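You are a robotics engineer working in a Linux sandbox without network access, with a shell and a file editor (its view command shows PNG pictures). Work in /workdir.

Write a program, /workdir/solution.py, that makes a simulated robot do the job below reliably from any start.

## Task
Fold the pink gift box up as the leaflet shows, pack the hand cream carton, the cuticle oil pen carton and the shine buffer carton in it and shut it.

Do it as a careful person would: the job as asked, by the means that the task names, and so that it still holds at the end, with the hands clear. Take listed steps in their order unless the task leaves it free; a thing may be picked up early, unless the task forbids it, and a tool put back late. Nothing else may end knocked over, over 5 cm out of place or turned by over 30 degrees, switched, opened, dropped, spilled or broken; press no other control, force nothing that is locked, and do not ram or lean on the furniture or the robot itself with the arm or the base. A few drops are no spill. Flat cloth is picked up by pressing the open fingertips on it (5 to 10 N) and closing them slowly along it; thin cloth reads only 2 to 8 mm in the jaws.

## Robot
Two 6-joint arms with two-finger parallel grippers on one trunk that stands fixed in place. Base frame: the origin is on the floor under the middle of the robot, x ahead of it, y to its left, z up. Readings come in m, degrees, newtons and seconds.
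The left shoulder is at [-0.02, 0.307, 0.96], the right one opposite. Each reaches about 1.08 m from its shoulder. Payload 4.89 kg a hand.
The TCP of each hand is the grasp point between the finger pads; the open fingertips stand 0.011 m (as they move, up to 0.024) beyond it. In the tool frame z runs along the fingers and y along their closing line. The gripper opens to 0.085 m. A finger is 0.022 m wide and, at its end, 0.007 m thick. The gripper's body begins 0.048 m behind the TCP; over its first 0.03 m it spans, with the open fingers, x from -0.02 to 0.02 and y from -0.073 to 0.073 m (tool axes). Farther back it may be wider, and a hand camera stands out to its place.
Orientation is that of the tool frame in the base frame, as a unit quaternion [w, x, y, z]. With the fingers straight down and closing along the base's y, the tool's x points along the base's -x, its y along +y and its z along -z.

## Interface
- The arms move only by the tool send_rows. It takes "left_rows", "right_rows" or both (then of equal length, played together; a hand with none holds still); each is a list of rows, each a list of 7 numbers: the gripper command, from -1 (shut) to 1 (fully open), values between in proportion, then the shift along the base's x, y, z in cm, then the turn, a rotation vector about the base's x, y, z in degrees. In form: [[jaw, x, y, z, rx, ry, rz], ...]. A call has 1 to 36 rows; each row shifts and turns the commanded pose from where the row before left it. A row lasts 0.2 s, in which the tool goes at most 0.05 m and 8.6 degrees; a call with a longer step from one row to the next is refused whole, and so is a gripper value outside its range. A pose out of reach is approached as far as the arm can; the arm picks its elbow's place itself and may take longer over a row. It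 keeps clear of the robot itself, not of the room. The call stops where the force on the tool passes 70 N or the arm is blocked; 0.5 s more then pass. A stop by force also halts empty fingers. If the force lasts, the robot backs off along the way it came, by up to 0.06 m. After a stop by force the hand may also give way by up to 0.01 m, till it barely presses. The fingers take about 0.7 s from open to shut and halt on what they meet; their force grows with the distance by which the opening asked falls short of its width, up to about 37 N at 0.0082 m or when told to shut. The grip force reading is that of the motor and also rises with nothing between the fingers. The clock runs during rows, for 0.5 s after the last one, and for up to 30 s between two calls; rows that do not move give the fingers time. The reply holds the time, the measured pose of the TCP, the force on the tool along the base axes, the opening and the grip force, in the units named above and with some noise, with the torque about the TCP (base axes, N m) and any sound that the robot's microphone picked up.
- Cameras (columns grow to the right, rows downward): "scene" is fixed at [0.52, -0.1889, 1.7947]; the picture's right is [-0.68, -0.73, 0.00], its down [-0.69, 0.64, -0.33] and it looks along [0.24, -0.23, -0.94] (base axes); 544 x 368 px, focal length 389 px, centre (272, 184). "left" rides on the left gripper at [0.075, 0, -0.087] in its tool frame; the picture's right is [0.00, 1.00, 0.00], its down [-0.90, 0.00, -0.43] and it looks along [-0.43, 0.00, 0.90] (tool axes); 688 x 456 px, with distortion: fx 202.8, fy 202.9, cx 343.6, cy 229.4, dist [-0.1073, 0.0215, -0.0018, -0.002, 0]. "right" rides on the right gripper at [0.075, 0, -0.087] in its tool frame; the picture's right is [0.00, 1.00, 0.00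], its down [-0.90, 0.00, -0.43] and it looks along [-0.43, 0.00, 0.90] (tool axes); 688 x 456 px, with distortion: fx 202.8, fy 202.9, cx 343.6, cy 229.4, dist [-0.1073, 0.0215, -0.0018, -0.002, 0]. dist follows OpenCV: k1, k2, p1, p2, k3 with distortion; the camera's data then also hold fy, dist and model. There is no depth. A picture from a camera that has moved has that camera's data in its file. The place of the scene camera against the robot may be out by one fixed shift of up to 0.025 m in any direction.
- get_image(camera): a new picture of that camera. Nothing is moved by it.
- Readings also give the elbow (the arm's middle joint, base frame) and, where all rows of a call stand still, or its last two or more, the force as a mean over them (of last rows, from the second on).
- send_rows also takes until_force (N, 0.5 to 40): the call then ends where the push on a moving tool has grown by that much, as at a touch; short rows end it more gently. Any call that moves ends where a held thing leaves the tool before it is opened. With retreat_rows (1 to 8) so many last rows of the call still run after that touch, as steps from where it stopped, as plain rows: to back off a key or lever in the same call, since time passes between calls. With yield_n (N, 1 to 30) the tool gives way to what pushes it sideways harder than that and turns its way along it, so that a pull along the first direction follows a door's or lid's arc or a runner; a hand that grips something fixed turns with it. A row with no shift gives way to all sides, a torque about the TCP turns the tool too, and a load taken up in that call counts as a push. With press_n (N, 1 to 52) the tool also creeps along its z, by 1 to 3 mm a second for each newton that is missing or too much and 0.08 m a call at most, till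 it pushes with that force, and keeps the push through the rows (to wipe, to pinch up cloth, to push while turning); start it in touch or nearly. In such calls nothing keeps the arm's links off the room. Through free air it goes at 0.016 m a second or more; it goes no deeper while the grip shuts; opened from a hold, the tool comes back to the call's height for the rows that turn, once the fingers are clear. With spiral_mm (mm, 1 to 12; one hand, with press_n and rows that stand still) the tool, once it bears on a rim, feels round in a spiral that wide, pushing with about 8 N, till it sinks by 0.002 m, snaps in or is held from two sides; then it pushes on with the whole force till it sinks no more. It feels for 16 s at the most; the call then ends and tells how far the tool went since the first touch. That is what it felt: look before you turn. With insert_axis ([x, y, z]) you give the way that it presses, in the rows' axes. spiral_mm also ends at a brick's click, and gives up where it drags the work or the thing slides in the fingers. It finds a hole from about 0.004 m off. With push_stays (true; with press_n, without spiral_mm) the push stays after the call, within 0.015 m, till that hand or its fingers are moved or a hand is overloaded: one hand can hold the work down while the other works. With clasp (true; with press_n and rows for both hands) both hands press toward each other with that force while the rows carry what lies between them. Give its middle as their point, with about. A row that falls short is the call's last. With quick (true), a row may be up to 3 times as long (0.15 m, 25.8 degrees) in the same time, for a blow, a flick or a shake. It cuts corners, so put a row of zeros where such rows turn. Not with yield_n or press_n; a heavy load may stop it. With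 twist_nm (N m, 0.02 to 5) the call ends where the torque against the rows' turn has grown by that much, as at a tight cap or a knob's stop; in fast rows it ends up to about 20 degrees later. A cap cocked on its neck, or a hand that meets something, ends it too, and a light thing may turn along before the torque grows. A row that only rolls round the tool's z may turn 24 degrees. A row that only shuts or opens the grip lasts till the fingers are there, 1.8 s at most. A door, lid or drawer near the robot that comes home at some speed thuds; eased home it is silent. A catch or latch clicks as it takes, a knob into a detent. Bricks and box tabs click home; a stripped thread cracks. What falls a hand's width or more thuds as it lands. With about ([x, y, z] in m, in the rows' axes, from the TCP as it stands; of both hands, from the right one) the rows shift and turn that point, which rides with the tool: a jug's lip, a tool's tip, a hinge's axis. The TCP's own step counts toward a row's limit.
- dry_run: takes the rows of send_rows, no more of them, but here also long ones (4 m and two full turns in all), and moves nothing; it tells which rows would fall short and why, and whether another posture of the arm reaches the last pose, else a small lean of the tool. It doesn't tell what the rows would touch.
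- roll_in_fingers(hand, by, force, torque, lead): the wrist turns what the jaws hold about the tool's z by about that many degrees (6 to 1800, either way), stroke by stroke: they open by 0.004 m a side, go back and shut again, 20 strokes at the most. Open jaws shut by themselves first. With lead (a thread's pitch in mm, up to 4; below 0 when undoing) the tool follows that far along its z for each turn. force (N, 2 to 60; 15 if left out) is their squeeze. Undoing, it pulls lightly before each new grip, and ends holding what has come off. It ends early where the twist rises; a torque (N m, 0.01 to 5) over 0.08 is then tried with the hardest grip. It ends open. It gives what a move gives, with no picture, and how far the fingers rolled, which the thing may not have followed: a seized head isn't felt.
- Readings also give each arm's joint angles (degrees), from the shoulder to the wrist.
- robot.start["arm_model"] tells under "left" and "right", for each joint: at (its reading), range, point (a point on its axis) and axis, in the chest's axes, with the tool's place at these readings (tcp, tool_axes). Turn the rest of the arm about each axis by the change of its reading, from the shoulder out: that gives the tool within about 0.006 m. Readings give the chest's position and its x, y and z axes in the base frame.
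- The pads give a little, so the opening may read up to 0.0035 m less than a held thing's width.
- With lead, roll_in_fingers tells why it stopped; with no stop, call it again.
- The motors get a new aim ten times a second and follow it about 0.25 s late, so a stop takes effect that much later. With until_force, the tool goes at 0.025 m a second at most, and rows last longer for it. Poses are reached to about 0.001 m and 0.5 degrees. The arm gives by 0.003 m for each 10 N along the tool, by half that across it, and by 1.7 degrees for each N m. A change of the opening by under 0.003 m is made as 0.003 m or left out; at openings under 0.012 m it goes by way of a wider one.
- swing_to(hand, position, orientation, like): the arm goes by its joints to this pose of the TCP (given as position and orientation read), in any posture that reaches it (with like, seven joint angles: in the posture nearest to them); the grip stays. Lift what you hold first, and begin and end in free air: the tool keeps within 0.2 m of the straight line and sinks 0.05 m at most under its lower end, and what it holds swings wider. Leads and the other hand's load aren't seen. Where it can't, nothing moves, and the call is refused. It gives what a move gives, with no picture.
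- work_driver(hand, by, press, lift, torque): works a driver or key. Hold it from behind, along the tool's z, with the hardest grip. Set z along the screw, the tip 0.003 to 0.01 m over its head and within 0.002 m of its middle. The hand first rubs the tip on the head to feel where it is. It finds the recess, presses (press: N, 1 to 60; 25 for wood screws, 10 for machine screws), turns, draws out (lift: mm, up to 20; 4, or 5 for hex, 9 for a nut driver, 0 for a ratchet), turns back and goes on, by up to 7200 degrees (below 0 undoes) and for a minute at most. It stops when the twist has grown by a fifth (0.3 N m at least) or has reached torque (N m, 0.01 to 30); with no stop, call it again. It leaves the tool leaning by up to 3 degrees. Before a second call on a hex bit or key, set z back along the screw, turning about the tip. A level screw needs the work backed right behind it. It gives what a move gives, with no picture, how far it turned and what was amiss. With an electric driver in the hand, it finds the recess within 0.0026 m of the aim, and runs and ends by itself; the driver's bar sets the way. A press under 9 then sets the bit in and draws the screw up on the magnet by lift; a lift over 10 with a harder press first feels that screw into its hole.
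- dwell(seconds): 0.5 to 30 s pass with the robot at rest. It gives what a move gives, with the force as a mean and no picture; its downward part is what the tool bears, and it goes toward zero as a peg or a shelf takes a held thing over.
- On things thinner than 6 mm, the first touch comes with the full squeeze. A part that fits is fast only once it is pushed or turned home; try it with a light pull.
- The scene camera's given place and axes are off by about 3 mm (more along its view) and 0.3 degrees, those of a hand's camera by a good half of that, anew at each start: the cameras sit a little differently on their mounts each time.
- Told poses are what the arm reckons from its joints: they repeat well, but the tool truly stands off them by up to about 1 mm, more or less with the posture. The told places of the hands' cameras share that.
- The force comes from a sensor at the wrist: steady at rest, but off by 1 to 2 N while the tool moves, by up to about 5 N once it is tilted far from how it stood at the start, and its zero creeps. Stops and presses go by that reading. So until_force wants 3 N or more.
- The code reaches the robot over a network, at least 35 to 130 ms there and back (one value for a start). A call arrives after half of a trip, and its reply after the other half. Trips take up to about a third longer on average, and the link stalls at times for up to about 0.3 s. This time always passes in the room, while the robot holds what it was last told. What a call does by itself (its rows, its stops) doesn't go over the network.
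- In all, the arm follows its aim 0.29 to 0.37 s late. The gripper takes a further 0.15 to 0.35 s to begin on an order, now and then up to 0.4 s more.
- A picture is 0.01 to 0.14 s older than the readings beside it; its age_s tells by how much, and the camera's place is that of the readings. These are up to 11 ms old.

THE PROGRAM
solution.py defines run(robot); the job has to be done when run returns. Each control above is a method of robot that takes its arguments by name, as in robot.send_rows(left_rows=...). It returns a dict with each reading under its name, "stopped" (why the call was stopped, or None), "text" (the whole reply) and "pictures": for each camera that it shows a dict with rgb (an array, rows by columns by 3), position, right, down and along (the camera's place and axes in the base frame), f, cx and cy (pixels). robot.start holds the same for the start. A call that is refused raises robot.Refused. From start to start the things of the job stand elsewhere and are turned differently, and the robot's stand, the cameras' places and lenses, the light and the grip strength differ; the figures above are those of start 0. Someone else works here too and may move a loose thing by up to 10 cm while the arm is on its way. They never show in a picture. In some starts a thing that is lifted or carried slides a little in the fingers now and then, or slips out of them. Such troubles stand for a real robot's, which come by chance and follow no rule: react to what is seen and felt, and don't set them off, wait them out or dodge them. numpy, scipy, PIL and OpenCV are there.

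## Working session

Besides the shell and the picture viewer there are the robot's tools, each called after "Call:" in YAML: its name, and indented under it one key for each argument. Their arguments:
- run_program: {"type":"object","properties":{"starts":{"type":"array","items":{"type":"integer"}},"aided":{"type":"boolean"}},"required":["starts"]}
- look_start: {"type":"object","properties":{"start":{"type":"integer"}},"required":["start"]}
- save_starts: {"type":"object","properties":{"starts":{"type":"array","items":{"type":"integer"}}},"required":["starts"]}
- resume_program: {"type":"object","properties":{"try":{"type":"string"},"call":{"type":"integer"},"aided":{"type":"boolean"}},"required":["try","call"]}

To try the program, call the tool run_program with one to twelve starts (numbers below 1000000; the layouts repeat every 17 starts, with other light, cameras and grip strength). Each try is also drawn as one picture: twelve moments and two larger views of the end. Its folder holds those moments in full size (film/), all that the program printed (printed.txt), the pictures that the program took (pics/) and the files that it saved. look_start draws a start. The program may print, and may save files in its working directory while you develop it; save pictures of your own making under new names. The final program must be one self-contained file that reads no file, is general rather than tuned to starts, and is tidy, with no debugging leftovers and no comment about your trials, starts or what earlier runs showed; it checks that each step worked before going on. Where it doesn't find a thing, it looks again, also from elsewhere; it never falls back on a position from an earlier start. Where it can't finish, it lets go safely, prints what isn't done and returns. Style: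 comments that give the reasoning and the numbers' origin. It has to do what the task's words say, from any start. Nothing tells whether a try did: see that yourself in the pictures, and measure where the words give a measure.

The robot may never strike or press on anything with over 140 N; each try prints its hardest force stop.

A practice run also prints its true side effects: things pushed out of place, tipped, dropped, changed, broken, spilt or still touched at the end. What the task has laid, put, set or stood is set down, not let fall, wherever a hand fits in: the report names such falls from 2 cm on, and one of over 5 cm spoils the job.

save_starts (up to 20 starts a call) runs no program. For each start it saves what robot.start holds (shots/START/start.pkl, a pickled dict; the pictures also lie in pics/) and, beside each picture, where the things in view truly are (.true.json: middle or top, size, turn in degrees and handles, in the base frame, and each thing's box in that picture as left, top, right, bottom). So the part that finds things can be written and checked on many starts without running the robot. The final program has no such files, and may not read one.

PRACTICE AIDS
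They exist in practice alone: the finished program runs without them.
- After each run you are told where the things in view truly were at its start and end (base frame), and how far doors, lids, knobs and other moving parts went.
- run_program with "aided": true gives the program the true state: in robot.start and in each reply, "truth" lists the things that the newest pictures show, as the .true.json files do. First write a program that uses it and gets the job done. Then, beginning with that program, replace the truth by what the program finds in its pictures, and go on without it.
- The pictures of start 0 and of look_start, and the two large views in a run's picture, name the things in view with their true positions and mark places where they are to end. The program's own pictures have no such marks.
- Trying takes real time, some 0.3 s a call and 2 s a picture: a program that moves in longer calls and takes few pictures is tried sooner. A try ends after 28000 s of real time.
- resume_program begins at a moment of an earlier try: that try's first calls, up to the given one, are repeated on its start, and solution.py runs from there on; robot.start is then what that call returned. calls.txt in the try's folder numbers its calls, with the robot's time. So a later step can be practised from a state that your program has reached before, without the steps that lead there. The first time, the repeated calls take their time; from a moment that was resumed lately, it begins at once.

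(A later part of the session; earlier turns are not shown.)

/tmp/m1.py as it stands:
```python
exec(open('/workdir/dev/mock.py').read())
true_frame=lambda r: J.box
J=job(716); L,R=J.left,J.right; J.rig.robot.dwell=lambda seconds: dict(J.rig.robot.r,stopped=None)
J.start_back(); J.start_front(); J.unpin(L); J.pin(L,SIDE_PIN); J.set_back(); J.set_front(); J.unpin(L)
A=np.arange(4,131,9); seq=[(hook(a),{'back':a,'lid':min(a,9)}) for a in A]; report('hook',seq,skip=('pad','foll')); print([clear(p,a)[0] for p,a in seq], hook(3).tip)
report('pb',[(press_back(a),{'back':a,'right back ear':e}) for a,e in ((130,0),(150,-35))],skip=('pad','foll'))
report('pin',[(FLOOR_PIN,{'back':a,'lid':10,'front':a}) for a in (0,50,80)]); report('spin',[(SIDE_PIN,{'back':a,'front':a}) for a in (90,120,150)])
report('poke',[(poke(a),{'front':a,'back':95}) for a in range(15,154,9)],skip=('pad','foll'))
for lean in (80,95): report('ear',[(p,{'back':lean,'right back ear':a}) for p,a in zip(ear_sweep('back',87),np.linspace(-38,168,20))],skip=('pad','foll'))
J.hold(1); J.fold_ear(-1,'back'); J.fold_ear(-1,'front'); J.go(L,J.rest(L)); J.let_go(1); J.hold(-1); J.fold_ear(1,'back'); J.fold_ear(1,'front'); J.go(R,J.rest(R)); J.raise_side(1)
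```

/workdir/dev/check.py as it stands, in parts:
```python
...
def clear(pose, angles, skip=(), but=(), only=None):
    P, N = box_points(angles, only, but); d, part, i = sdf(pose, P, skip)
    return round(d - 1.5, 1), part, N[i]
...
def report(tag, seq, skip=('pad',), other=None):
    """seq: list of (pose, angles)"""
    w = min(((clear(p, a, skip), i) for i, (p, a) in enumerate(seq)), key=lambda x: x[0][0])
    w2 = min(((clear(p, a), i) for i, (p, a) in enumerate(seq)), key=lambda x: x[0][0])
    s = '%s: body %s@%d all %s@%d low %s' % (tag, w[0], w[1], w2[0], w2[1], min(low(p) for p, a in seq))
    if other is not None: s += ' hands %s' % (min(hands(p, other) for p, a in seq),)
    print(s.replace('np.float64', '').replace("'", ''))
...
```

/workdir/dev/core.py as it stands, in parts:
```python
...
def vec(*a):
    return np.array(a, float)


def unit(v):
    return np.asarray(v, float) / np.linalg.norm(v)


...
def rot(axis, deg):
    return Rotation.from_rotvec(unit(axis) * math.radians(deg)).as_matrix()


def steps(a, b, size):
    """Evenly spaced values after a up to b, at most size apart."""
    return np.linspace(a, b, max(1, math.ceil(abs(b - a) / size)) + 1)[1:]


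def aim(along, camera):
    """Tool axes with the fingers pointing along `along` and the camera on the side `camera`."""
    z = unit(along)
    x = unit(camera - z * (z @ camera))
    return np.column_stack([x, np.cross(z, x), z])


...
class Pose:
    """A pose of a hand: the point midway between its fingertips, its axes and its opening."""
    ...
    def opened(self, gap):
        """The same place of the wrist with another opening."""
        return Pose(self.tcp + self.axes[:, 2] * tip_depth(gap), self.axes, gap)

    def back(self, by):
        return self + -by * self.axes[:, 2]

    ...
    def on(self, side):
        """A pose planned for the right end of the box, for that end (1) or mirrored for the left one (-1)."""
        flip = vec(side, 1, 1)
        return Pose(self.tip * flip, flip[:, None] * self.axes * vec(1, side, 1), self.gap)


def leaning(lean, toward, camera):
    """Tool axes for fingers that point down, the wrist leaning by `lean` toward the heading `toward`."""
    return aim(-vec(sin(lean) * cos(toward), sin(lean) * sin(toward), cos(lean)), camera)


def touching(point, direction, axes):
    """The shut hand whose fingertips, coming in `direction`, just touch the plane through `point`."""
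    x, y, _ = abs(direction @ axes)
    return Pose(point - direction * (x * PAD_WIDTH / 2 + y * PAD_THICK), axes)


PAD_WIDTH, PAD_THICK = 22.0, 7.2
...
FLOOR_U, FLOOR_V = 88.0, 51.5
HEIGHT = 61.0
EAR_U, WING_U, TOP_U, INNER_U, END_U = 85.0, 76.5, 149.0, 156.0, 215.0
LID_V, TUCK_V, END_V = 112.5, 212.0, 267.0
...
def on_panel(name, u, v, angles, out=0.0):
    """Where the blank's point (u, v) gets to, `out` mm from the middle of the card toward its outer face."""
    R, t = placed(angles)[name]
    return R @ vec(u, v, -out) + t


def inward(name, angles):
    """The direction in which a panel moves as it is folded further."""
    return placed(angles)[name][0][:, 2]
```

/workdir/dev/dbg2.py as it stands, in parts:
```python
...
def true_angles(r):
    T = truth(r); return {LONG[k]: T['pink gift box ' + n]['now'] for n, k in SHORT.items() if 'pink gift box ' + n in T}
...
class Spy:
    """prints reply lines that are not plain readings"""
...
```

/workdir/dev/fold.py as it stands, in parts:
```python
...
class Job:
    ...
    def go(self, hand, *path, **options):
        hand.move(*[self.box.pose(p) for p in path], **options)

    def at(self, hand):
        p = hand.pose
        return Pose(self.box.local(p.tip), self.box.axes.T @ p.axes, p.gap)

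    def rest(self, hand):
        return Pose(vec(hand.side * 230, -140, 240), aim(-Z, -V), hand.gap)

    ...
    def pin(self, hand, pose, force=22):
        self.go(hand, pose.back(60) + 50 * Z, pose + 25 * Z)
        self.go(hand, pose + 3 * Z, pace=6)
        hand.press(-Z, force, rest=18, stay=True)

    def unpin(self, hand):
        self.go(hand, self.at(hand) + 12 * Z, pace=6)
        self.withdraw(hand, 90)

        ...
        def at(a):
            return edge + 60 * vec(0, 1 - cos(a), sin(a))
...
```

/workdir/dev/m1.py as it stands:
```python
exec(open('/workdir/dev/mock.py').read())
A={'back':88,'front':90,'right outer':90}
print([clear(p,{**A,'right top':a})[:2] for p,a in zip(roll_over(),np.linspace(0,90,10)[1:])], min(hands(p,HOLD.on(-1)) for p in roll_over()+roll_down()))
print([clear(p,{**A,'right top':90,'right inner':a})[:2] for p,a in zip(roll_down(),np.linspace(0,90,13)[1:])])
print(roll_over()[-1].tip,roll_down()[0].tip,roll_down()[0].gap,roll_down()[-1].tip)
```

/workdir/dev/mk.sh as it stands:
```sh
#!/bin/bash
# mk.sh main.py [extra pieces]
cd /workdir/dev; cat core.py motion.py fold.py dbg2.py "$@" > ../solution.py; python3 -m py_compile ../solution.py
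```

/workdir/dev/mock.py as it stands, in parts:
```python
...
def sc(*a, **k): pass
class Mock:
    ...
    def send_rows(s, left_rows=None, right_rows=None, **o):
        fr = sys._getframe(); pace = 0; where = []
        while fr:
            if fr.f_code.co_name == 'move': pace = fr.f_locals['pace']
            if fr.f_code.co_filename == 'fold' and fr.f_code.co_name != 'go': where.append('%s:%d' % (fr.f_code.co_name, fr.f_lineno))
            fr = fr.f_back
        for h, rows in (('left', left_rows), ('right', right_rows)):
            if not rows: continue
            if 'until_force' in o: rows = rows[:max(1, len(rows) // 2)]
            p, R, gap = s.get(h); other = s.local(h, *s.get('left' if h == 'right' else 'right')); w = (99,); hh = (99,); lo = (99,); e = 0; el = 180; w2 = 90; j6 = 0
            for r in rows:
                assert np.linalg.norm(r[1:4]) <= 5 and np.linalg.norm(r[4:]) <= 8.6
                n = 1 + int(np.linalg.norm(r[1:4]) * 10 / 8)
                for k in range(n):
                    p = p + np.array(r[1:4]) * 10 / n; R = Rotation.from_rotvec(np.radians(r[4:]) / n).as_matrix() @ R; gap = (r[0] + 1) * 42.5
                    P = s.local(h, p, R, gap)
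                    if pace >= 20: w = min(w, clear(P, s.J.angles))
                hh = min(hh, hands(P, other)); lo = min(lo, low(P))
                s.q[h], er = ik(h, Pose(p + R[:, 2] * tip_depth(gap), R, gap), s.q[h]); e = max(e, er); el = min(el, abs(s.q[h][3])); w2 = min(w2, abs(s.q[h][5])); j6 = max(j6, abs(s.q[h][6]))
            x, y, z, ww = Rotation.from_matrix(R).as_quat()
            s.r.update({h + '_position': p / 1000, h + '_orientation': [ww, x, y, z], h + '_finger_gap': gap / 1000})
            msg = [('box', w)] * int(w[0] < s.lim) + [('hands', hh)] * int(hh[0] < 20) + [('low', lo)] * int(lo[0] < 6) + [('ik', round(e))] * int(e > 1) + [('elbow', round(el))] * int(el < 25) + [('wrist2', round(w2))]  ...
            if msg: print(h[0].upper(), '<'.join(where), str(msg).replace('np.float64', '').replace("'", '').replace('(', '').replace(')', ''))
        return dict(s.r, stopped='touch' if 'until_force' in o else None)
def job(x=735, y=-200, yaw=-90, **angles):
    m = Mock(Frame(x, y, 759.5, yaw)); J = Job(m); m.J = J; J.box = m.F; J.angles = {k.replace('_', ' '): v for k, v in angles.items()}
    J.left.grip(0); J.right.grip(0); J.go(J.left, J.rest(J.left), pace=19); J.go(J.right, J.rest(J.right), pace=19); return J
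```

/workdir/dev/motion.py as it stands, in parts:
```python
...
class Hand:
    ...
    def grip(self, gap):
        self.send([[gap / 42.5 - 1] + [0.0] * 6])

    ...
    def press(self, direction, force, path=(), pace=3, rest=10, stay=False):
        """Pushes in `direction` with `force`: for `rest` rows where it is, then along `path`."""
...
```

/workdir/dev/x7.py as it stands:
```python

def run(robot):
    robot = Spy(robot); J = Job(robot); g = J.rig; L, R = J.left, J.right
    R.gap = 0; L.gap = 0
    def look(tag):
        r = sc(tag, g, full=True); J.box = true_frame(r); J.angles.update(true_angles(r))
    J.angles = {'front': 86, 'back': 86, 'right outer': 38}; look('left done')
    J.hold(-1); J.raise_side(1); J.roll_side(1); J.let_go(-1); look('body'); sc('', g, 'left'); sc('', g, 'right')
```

View /tmp/a.png

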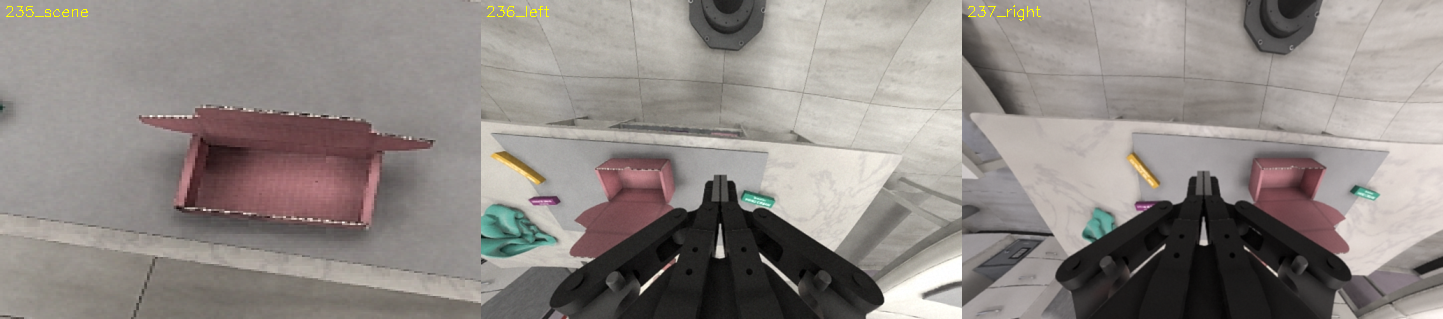

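```bash
cd /workdir
python3 - <<'E'
s=open('dev/fold.py').read()
a=s.index("HOLD =")
s=s[:a].rstrip()+'''

    def fold_wing(self, side, hold=0):
        hand = self.rig.hand(side)
        path = [wing_sweep(a).on(side) for a in np.linspace(-8, 172, 19)]
        self.go(hand, path[0] + vec(side * 70, -60, 50), path[0] + vec(side * 50, 12, 10), path[0] + 12 * V)
        for i in range(0, 19, 5):
            self.go(hand, *path[i:i + 5], pace=8)
            sc('wing', self.rig)
        if hold:
            self.rig.reply = self.rig.robot.dwell(seconds=hold)
        self.go(hand, *path[:7:-1], pace=5)
        self.angles[f"{hand.name} wing"] = 92
        self.go(hand, self.at(hand).back(50), pace=15)
        self.go(hand, self.rest(hand).opened(0))

    def fold_tuck(self):
        hand = self.right
        self.go(hand, pinch_tuck(0, 0).opened(30) + 60 * Z)
        self.go(hand, pinch_tuck(0, 0).opened(30), pace=15)
        hand.grip(0)
        self.go(hand, *[pinch_tuck(*a) for a in np.linspace((0, 0), (-60, 112), 15)], pace=8)
        sc('tuck', self.rig)
        self.go(hand, *[pinch_tuck(*a) for a in np.linspace((-60, 112), (-27, 58), 8)], pace=8)
        hand.grip(25)
        self.angles.update(lid=-27, tuck=58)
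        self.go(hand, self.at(hand).back(50), pace=15)
        self.go(hand, self.rest(hand).opened(0))

    def lower_lid(self):
        hand, start = self.right, self.angles["lid"] - 12
        self.go(hand, self.rest(hand) + 250 * V, pull_lid(start) + 100 * Z)
        self.go(hand, pull_lid(start), pace=15)
        for a in (0, 20, 40, 60, 80):
            self.go(hand, *[pull_lid(x) for x in steps(start, a, 6)], pace=8); start = a
            sc('lid', self.rig)
        self.go(hand, *[pull_lid(a) for a in steps(80, 10, 6)], pace=8)
        self.angles.update(lid=35)
        self.go(hand, self.at(hand) + 60 * Z, pace=15)

    def tuck_in(self):
        hand = self.right
        bends = [(50, t) for t in np.linspace(40, 113, 10)] + [(a, 113) for a in np.linspace(53, 68, 6)]
        path = [wrap_corner(*b) for b in bends]
        self.go(hand, path[0] + 70 * Z)
        self.go(hand, path[0], pace=8)
        sc('on', self.rig)
        self.go(hand, *path[:10], pace=5)
        sc('wrapped', self.rig, 'right')
        self.go(hand, *path[10:], pace=5)
        sc('entered', self.rig, 'right')
        self.go(hand, *[push_lid(a) for a in np.linspace(68, 86, 7)], pace=5)
        sc('down', self.rig)
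        for f in (5, 12, 20, 30):
            hand.press(-Z, f, rest=10, stay=True)
            sc('press %d z %.1f' % (f, self.at(hand).tip[2]), self.rig)
        self.go(hand, self.at(hand) + 20 * Z, pace=4)
        self.go(hand, self.at(hand) + 60 * Z, self.rest(hand).opened(0))


'''+s[a:]
s+='''

def finger(point, direction, axes, gap, other):
    """The open hand of which one fingertip touches like that, the other finger lying toward `other`."""
    x, y, _ = abs(direction @ axes)
    across = axes[:, 1] * np.sign(axes[:, 1] @ other)
    return Pose(point - direction * (x * PAD_WIDTH + y * PAD_THICK) / 2 + across * (gap + PAD_THICK) / 2, axes, gap)


WALL_PIN = touching(vec(82.5, -25, HEIGHT + 1.5), -Z, leaning(55, 0, -V))


def wing_sweep(a):
    angles = {"back": 90, "right wing": a}
    point = on_panel("right wing", WING_U + np.interp(a, [110, 170], [42, 32]), 168, angles, 1.5)
    front = finger(point, inward("right wing", angles), leaning(78, 0, Z), 0, V).tip[1]
    gap = 50 if a < 90 else min(50, FLOOR_V + 2 - front + np.interp(a, [100, 130], [12, 0]))
    return finger(point, inward("right wing", angles), leaning(78, 0, Z), gap, V)


def pinch_tuck(lid, tuck):
    return Pose(on_panel("tuck", 0, TUCK_V + 26, {"back": 90, "lid": lid, "tuck": tuck}), rot(U, lid + tuck) @ aim(-Z, U))


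def pull_lid(a):
    angles = {"back": 90, "lid": a}
    if a < 0:
        return touching(on_panel("lid", 10, TUCK_V, angles, 1.5) - 20 * Z, -V, aim(-Z, -V))
    return touching(on_panel("lid", 10, TUCK_V - 20, angles, 1.5), inward("lid", angles), aim(-Z, -V))


def wrap_corner(lid, tuck):
    angles = {"back": 90, "lid": lid, "tuck": tuck}
    rear, front = on_panel("lid", 0, TUCK_V - 22, angles, 1.5), on_panel("tuck", 0, TUCK_V + 35, angles, 1.5)
    across = unit(rear - front)
    return Pose((rear + front) / 2, aim(np.cross(across, U), U), np.linalg.norm(rear - front))


def push_lid(a):
    angles = {"back": 90, "lid": a}
    axes = leaning(np.interp(a, [68, 86], [25, 10]), 270, U)
    return finger(on_panel("lid", 0, TUCK_V - 22, angles, 1.5), inward("lid", angles), axes, 62, -V)
'''
open('dev/fold.py','w').write(s)
open('dev/x8.py','w').write('''
def run(robot):
    robot = Spy(robot); J = Job(robot); g = J.rig; L, R = J.left, J.right
    R.gap = 0; L.gap = 0
    def look(tag):
        r = sc(tag, g, full=True); J.box = true_frame(r); J.angles.update(true_angles(r))
    look('body')
    J.pin(R, WALL_PIN); J.fold_wing(-1); J.unpin(R); look('left wing')
    J.pin(L, WALL_PIN.on(-1)); J.fold_wing(1, 10); look('right wing')
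    J.fold_tuck(); look('open')
    J.lower_lid(); J.go(R, J.rest(R)); look('lowered')
    J.tuck_in(); J.unpin(L); look('end'); g.reply = robot.dwell(seconds=10); look('later')
''')
open('dev/m1.py','w').write('''exec(open('/workdir/dev/mock.py').read())
J=job(729,-212,front=90,back=90,**{f'{s}_{p}':90 for s in ('left','right') for p in ('outer','top','inner','front_ear','back_ear')}); L,R=J.left,J.right; A=dict(J.angles)
J.pin(R, WALL_PIN); J.fold_wing(-1); J.unpin(R); J.pin(L, WALL_PIN.on(-1)); J.fold_wing(1); J.fold_tuck(); J.lower_lid(); J.go(R,J.rest(R)); J.tuck_in(); J.angles.update(lid=90,tuck=90); J.unpin(L)
print([clear(wing_sweep(a),{**A,'right wing':a})[:2] for a in np.linspace(-8,172,10)], wing_sweep(172).gap)
A.update({'left wing':95,'right wing':95})
report('tuck',[(pinch_tuck(*a),{**A,'lid':a[0],'tuck':a[1]}) for a in np.linspace((0,0),(-60,112),8)],skip=('pad','foll'))
report('pull',[(pull_lid(a),{**A,'lid':a,'tuck':58}) for a in range(-40,81,10)],skip=('pad','foll'))
B=[(50,t) for t in (40,60,80,100,113)]+[(60,113),(68,113)]
print([(clear(wrap_corner(*b),{**A,'lid':b[0],'tuck':b[1]}),round(wrap_corner(*b).gap),round(np.degrees(np.arcsin(wrap_corner(*b).axes[1,2])))) for b in B])
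print([clear(push_lid(a),{**A,'lid':a,'tuck':170-a}) for a in (68,77,86,90)], push_lid(68).tip, wrap_corner(68,113).tip)
print([clear(WALL_PIN,{**A,'lid':a,'tuck':90,'right wing':88},but=('right top','right outer','right inner')) for a in (0,30,60,90)])
''')
E
python3 dev/m1.py | sed 's/np.float64//g'; dev/mk.sh x8.py
```

```text
L fold_wing:169 [wrist2, 13]
L fold_wing:171 [wrist2, 15]
L fold_wing:171 [wrist2, 16]
L fold_wing:171 [wrist2, 17]
L fold_wing:171 [wrist2, 19]
L fold_wing:175 [wrist2, 17]
L fold_wing:177 [wrist2, 14]
L fold_wing:178 [wrist2, 17]
R tuck_in:221 [box, -7.0, knuck-1, tuck]
[((-2.6), 'foll-1'), ((-2.4), 'foll-1'), ((0.3), 'foll-1'), ((0.1), 'pad-1'), ((0.2), 'pad-1'), ((0.1), 'pad-1'), ((0.2), 'pad-1'), ((0.4), 'pad-1'), ((0.2), 'pad-1'), ((0.2), 'pad-1')] 8.18440764437586
tuck: body ((8.8), knuck-1, tuck)@0 all ((-1.5), pad-1, tuck)@0 low ((131.0), knuck1)
pull: body ((-1.4), link1, tuck)@0 all ((-1.4), link1, tuck)@0 low ((116.9), knuck1)
[(((0.2), 'pad1', 'tuck'), 55, -15), (((0.3), 'pad1', 'tuck'), 51, -3), (((0.3), 'pad1', 'tuck'), 46, 10), (((0.3), 'pad1', 'tuck'), 40, 24), (((0.3), 'pad1', 'tuck'), 36, 34), (((0.3), 'pad1', 'tuck'), 36, 44), (((-0.1), 'pad1', 'front'), 36, 52)]
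[((0.0), 'pad-1', 'lid'), ((0.1), 'pad-1', 'lid'), ((0.2), 'pad-1', 'lid'), ((0.2), 'pad-1', 'lid')] [-2.13238963e-31 -5.01667966e+01  7.92413526e+01] [  0.         -30.71928484  77.33764744]
[((3.7), 'pad-1', 'right front ear'), ((-0.9), 'pad1', 'right wing'), ((-0.6), 'pad1', 'right wing'), ((3.7), 'pad-1', 'right front ear')]
```

```bash
cd /workdir; ls dev; cat dev/mk.sh; cat dev/core.py
```

```text
base.py
cam.py
check.py
core.py
dbg.py
dbg2.py
e1.py
e10.py
e11.py
e2.py
e3.py
e4.py
e5.py
e6.py
e7.py
e8.py
e9.py
fold.py
m1.py
mk.sh
mock.py
mont.py
motion.py
x1.py
x2.py
x3.py
x4.py
x5.py
x6.py
x7.py
x8.py
#!/bin/bash
# mk.sh main.py [extra pieces]
cd /workdir/dev; cat core.py motion.py fold.py dbg2.py "$@" > ../solution.py; python3 -m py_compile ../solution.py
import math

import cv2
import numpy as np
from scipy.optimize import least_squares
from scipy.spatial.transform import Rotation

# ---------------------------------------------------------------------------
# Geometry. All lengths are in mm and all angles in degrees.
# ---------------------------------------------------------------------------

U, V, Z = np.eye(3)


def vec(*a):
    return np.array(a, float)


def unit(v):
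    return np.asarray(v, float) / np.linalg.norm(v)


def sin(deg):
    return np.sin(np.radians(deg))


def cos(deg):
    return np.cos(np.radians(deg))


def wrap(deg):
    return (deg + 180) % 360 - 180


def rot(axis, deg):
    return Rotation.from_rotvec(unit(axis) * math.radians(deg)).as_matrix()


def steps(a, b, size):
    """Evenly spaced values after a up to b, at most size apart."""
    return np.linspace(a, b, max(1, math.ceil(abs(b - a) / size)) + 1)[1:]


def aim(along, camera):
    """Tool axes with the fingers pointing along `along` and the camera on the side `camera`."""
    z = unit(along)
    x = unit(camera - z * (z @ camera))
    return np.column_stack([x, np.cross(z, x), z])


def tip_depth(gap):
    """How far the fingertips stand beyond the TCP: they ride on a 57 mm link, 24.1 shut, 11 open."""
    return 24.1 + math.sqrt(57.15 ** 2 - (gap / 2 - 5.9) ** 2) - 56.85


class Pose:
    """A pose of a hand: the point midway between its fingertips, its axes and its opening."""

    def __init__(self, tip, axes, gap=0.0):
        self.tip, self.axes, self.gap = np.asarray(tip, float), axes, gap

    @property
    def tcp(self):
        return self.tip - self.axes[:, 2] * tip_depth(self.gap)

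    def __add__(self, shift):
        return Pose(self.tip + shift, self.axes, self.gap)

    def opened(self, gap):
        """The same place of the wrist with another opening."""
        return Pose(self.tcp + self.axes[:, 2] * tip_depth(gap), self.axes, gap)

    def back(self, by):
        return self + -by * self.axes[:, 2]

    def turned(self, point, axis, deg):
        turn = rot(axis, deg)
        return Pose(point + turn @ (self.tip - point), turn @ self.axes, self.gap)

    def on(self, side):
        """A pose planned for the right end of the box, for that end (1) or mirrored for the left one (-1)."""
        flip = vec(side, 1, 1)
        return Pose(self.tip * flip, flip[:, None] * self.axes * vec(1, side, 1), self.gap)


def leaning(lean, toward, camera):
    """Tool axes for fingers that point down, the wrist leaning by `lean` toward the heading `toward`."""
    return aim(-vec(sin(lean) * cos(toward), sin(lean) * sin(toward), cos(lean)), camera)


def touching(point, direction, axes):
    """The shut hand whose fingertips, coming in `direction`, just touch the plane through `point`."""
    x, y, _ = abs(direction @ axes)
    return Pose(point - direction * (x * PAD_WIDTH / 2 + y * PAD_THICK), axes)


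PAD_WIDTH, PAD_THICK = 22.0, 7.2


class Frame:
    """The box's frame: origin mid floor, u to the right of its front wall, v toward the lid, z up."""

    def __init__(self, x, y, z, yaw):
        self.origin, self.yaw, self.axes = vec(x, y, z), yaw, rot(Z, yaw)

    def point(self, p):
        return self.origin + p @ self.axes.T

    def local(self, p):
        return (p - self.origin) @ self.axes

    def pose(self, pose):
        return Pose(self.point(pose.tip), self.axes @ pose.axes, pose.gap)


# The blank, measured on close pictures of it. Creases lie in the middle of the 3 mm card.
CARD = 3.0
FLOOR_U, FLOOR_V = 88.0, 51.5
HEIGHT = 61.0
EAR_U, WING_U, TOP_U, INNER_U, END_U = 85.0, 76.5, 149.0, 156.0, 215.0
LID_V, TUCK_V, END_V = 112.5, 212.0, 267.0


def blank_panels():
    """name: (parent, a point of its crease, the crease's axis, outline on the flat blank)."""
    def both(half):
        return half + [(-u, v) for u, v in reversed(half)]

    panels = {
        "floor": (None, None, None, both([(FLOOR_U, -FLOOR_V), (FLOOR_U, FLOOR_V)])),
        "front": ("floor", -FLOOR_V * V, -U, both([(0, -101.5), (7, -104), (10, -111.5), (EAR_U, -111.5),
                                                   (EAR_U, -FLOOR_V)])),
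        "back": ("floor", FLOOR_V * V, U, both([(EAR_U, FLOOR_V), (EAR_U, LID_V)])),
        "lid": ("back", LID_V * V, U, both([(WING_U, LID_V), (WING_U, TUCK_V)])),
        "tuck": ("lid", TUCK_V * V, U, both([(72.5, TUCK_V), (72.5, 247), (70, 257), (63, 264.5), (53, END_V)])),
    }
    ear = [(EAR_U, 54.5), (129, 54.5), (132, 58), (132, 95), (109, 108.5), (EAR_U, 110)]
    for side, name in ((1, "right"), (-1, "left")):
        def add(part, parent, crease, outline):
            panels[f"{name} {part}"] = (parent, side * crease * U, -side * V, [(side * u, v) for u, v in outline])
        add("front ear", "front", EAR_U, [(u, -v) for u, v in ear])
        add("back ear", "back", EAR_U, ear)
        add("outer", "floor", FLOOR_U, [(FLOOR_U, -52.5), (TOP_U, -52.5), (TOP_U, 52.5), (FLOOR_U, 52.5)])
        add("top", f"{name} outer", TOP_U, [(TOP_U, -49.5), (INNER_U, -49.5), (INNER_U, 49.5), (TOP_U, 49.5)])
        add("inner", f"{name} top", INNER_U, [(INNER_U, -49), (END_U, -46.5), (END_U, 46.5), (INNER_U, 49)])
        add("wing", "lid", WING_U, [(WING_U, 115), (88, 117), (100, 123), (115, 136), (129, 157), (129, 186),
                                    (WING_U, 208)])
    return panels


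PANELS = blank_panels()


def placed(angles):
    """For each panel (R, t) that takes its points from the flat blank to their place at these crease angles."""
    out = {}
    for name, (parent, point, axis, _) in PANELS.items():
        if parent is None:
            out[name] = (np.eye(3), np.zeros(3))
            continue
        (R, t), turn = out[parent], rot(axis, angles.get(name, 0.0))
        out[name] = (R @ turn, t + R @ (point - turn @ point))
    return out


def on_panel(name, u, v, angles, out=0.0):
    """Where the blank's point (u, v) gets to, `out` mm from the middle of the card toward its outer face."""
    R, t = placed(angles)[name]
    return R @ vec(u, v, -out) + t


def inward(name, angles):
    """The direction in which a panel moves as it is folded further."""
    return placed(angles)[name][0][:, 2]
```

```bash
cd /workdir; cat dev/motion.py; cat dev/dbg2.py; cat dev/x8.py
```

```text
# ---------------------------------------------------------------------------
# Moving the hands
# ---------------------------------------------------------------------------

class Trouble(Exception):
    """A step did not work out."""


class Hand:
    """One arm. Its poses are given in the base frame."""

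    def __init__(self, rig, name):
        self.rig, self.name = rig, name
        self.side = 1 if name == "right" else -1
        self.gap = self.reading("finger_gap") * 1000

    def reading(self, what):
        return np.array(self.rig.reply[f"{self.name}_{what}"])

    @property
    def pose(self):
        w, x, y, z = self.reading("orientation")
        axes = Rotation.from_quat([x, y, z, w]).as_matrix()
        return Pose(self.reading("position") * 1000 + axes[:, 2] * tip_depth(self.gap), axes, self.gap)

    def rows(self, path, pace):
        """Rows of at most `pace` mm and 8 degrees that lead from the present pose through `path`."""
        rows, last = [], self.pose
        for pose in path:
            shift = pose.tcp - last.tcp
            turn = np.degrees(Rotation.from_matrix(pose.axes @ last.axes.T).as_rotvec())
            count = max(1, math.ceil(np.linalg.norm(shift) / pace), math.ceil(np.linalg.norm(turn) / 8))
            for gap in np.linspace(last.gap, pose.gap, count + 1)[1:]:
                rows.append([float(x) for x in (gap / 42.5 - 1, *shift / count / 10, *turn / count)])
            last = pose
        return rows

    def send(self, rows, **options):
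        """Plays the rows, 36 to a call. Tells why they were stopped, if they were."""
        for i in range(0, len(rows), 36):
            part = rows[i:i + 36]
            self.rig.reply = self.rig.robot.send_rows(**{f"{self.name}_rows": part}, **options)
            self.gap = (part[-1][0] + 1) * 42.5
            if self.rig.reply["stopped"]:
                return self.rig.reply["stopped"]
        return None

    def move(self, *path, pace=40, **options):
        stopped = self.send(self.rows(path, pace), **options)
        if stopped:
            raise Trouble(f"the {self.name} hand was stopped: {stopped}")

    def grip(self, gap):
        self.send([[gap / 42.5 - 1] + [0.0] * 6])

    def feel(self, shift, force=4, pace=2):
        """Goes by `shift` until it meets something. Gives the pose there, or None if nothing was met."""
        stopped = self.send(self.rows([self.pose + shift], pace), until_force=force)
        return self.pose if stopped else None

    def press(self, direction, force, path=(), pace=3, rest=10, stay=False):
        """Pushes in `direction` with `force`: for `rest` rows where it is, then along `path`."""
        rows = [[self.gap / 42.5 - 1] + [0.0] * 6] * rest + self.rows(path, pace)
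        options = dict(press_n=force, insert_axis=[float(x) for x in direction], push_stays=stay)
        stopped = self.send(rows, **options)
        if stopped:
            raise Trouble(f"the {self.name} hand was stopped while pressing: {stopped}")


class Rig:
    def __init__(self, robot):
        self.robot, self.reply = robot, robot.start
        self.left, self.right = Hand(self, "left"), Hand(self, "right")

    def hand(self, side):
        return self.right if side > 0 else self.left

SHORT = {'front wall':'F','back wall':'B','lid':'LID','tuck flap':'T','left front ear':'lfe','right front ear':'rfe','left back ear':'lbe','right back ear':'rbe',
 'left outer wall':'lo','left wall top':'lt','left inner wall':'li','right outer wall':'ro','right wall top':'rt','right inner wall':'ri','left lid wing':'lw','right lid wing':'rw'}
LONG = {'F':'front','B':'back','LID':'lid','T':'tuck','lfe':'left front ear','rfe':'right front ear','lbe':'left back ear','rbe':'right back ear','lo':'left outer','lt':'left top','li':'left inner','ro':'right outer','rt':'right top','ri':'right inner','lw':'left wing','rw':'right wing'}
def truth(r): return {t['name']: t for t in r.get('truth', [])}
def true_angles(r):
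    T = truth(r); return {LONG[k]: T['pink gift box ' + n]['now'] for n, k in SHORT.items() if 'pink gift box ' + n in T}
def true_frame(r):
    b = truth(r)['pink gift box']; return Frame(b['centre'][0] * 1000, b['centre'][1] * 1000, 759.5, b['yaw'])
_last = {}
def st(tag, rig, full=False):
    r = rig.reply; T = truth(r); out = []
    b = T.get('pink gift box')
    if b:
        s = '%d,%d,%d/%g t%s' % (*[round(1000 * x) for x in b['centre']], b['yaw'], b['tilt'])
        if s != _last.get('box') or full: out.append(s); _last['box'] = s
    for n, k in SHORT.items():
        t = T.get('pink gift box ' + n)
        if t and (abs(t['now'] - _last.get(k, 0)) > 1 or (full and abs(t['now']) > 1)): out.append('%s=%.0f' % (k, t['now'])); _last[k] = t['now']
    f = lambda h: ','.join('%.0f' % x for x in r[h + '_force'])
    snd = [l for l in r['text'].split('\n') if 'sound' in l.lower() or 'click' in l.lower() or 'thud' in l.lower()] if 'text' in r else []
    print(tag, 'L' + f('left'), 'R' + f('right'), ' '.join(out), r.get('stopped') or '', *snd)
np.set_printoptions(suppress=True, precision=1, linewidth=200)
def sc(tag, rig, cam='scene', full=False):
    r = rig.robot.get_image(camera=cam); keep = rig.reply; rig.reply = dict(keep, truth=r['truth'], text='', stopped=None); st(tag, rig, full); rig.reply = keep; return r

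class Spy:
    """prints reply lines that are not plain readings"""
    def __init__(s, r): s.r = r; s.start = r.start; s.Refused = r.Refused
    def __getattr__(s, n):
        def call(**k):
            out = getattr(s.r, n)(**k)
            if n != 'get_image':
                for l in out.get('text', '').split('\n'):
                    if l and not l.startswith(('t:', 'left_', 'right_', 'chest', 'left joints', 'right joints', 'stopped in row')): print('  >>', l[:160])
            return out
        return call

def run(robot):
    robot = Spy(robot); J = Job(robot); g = J.rig; L, R = J.left, J.right
    R.gap = 0; L.gap = 0
    def look(tag):
        r = sc(tag, g, full=True); J.box = true_frame(r); J.angles.update(true_angles(r))
    look('body')
    J.pin(R, WALL_PIN); J.fold_wing(-1); J.unpin(R); look('left wing')
    J.pin(L, WALL_PIN.on(-1)); J.fold_wing(1, 10); look('right wing')
    J.fold_tuck(); look('open')
    J.lower_lid(); J.go(R, J.rest(R)); look('lowered')
    J.tuck_in(); J.unpin(L); look('end'); g.reply = robot.dwell(seconds=10); look('later')
```

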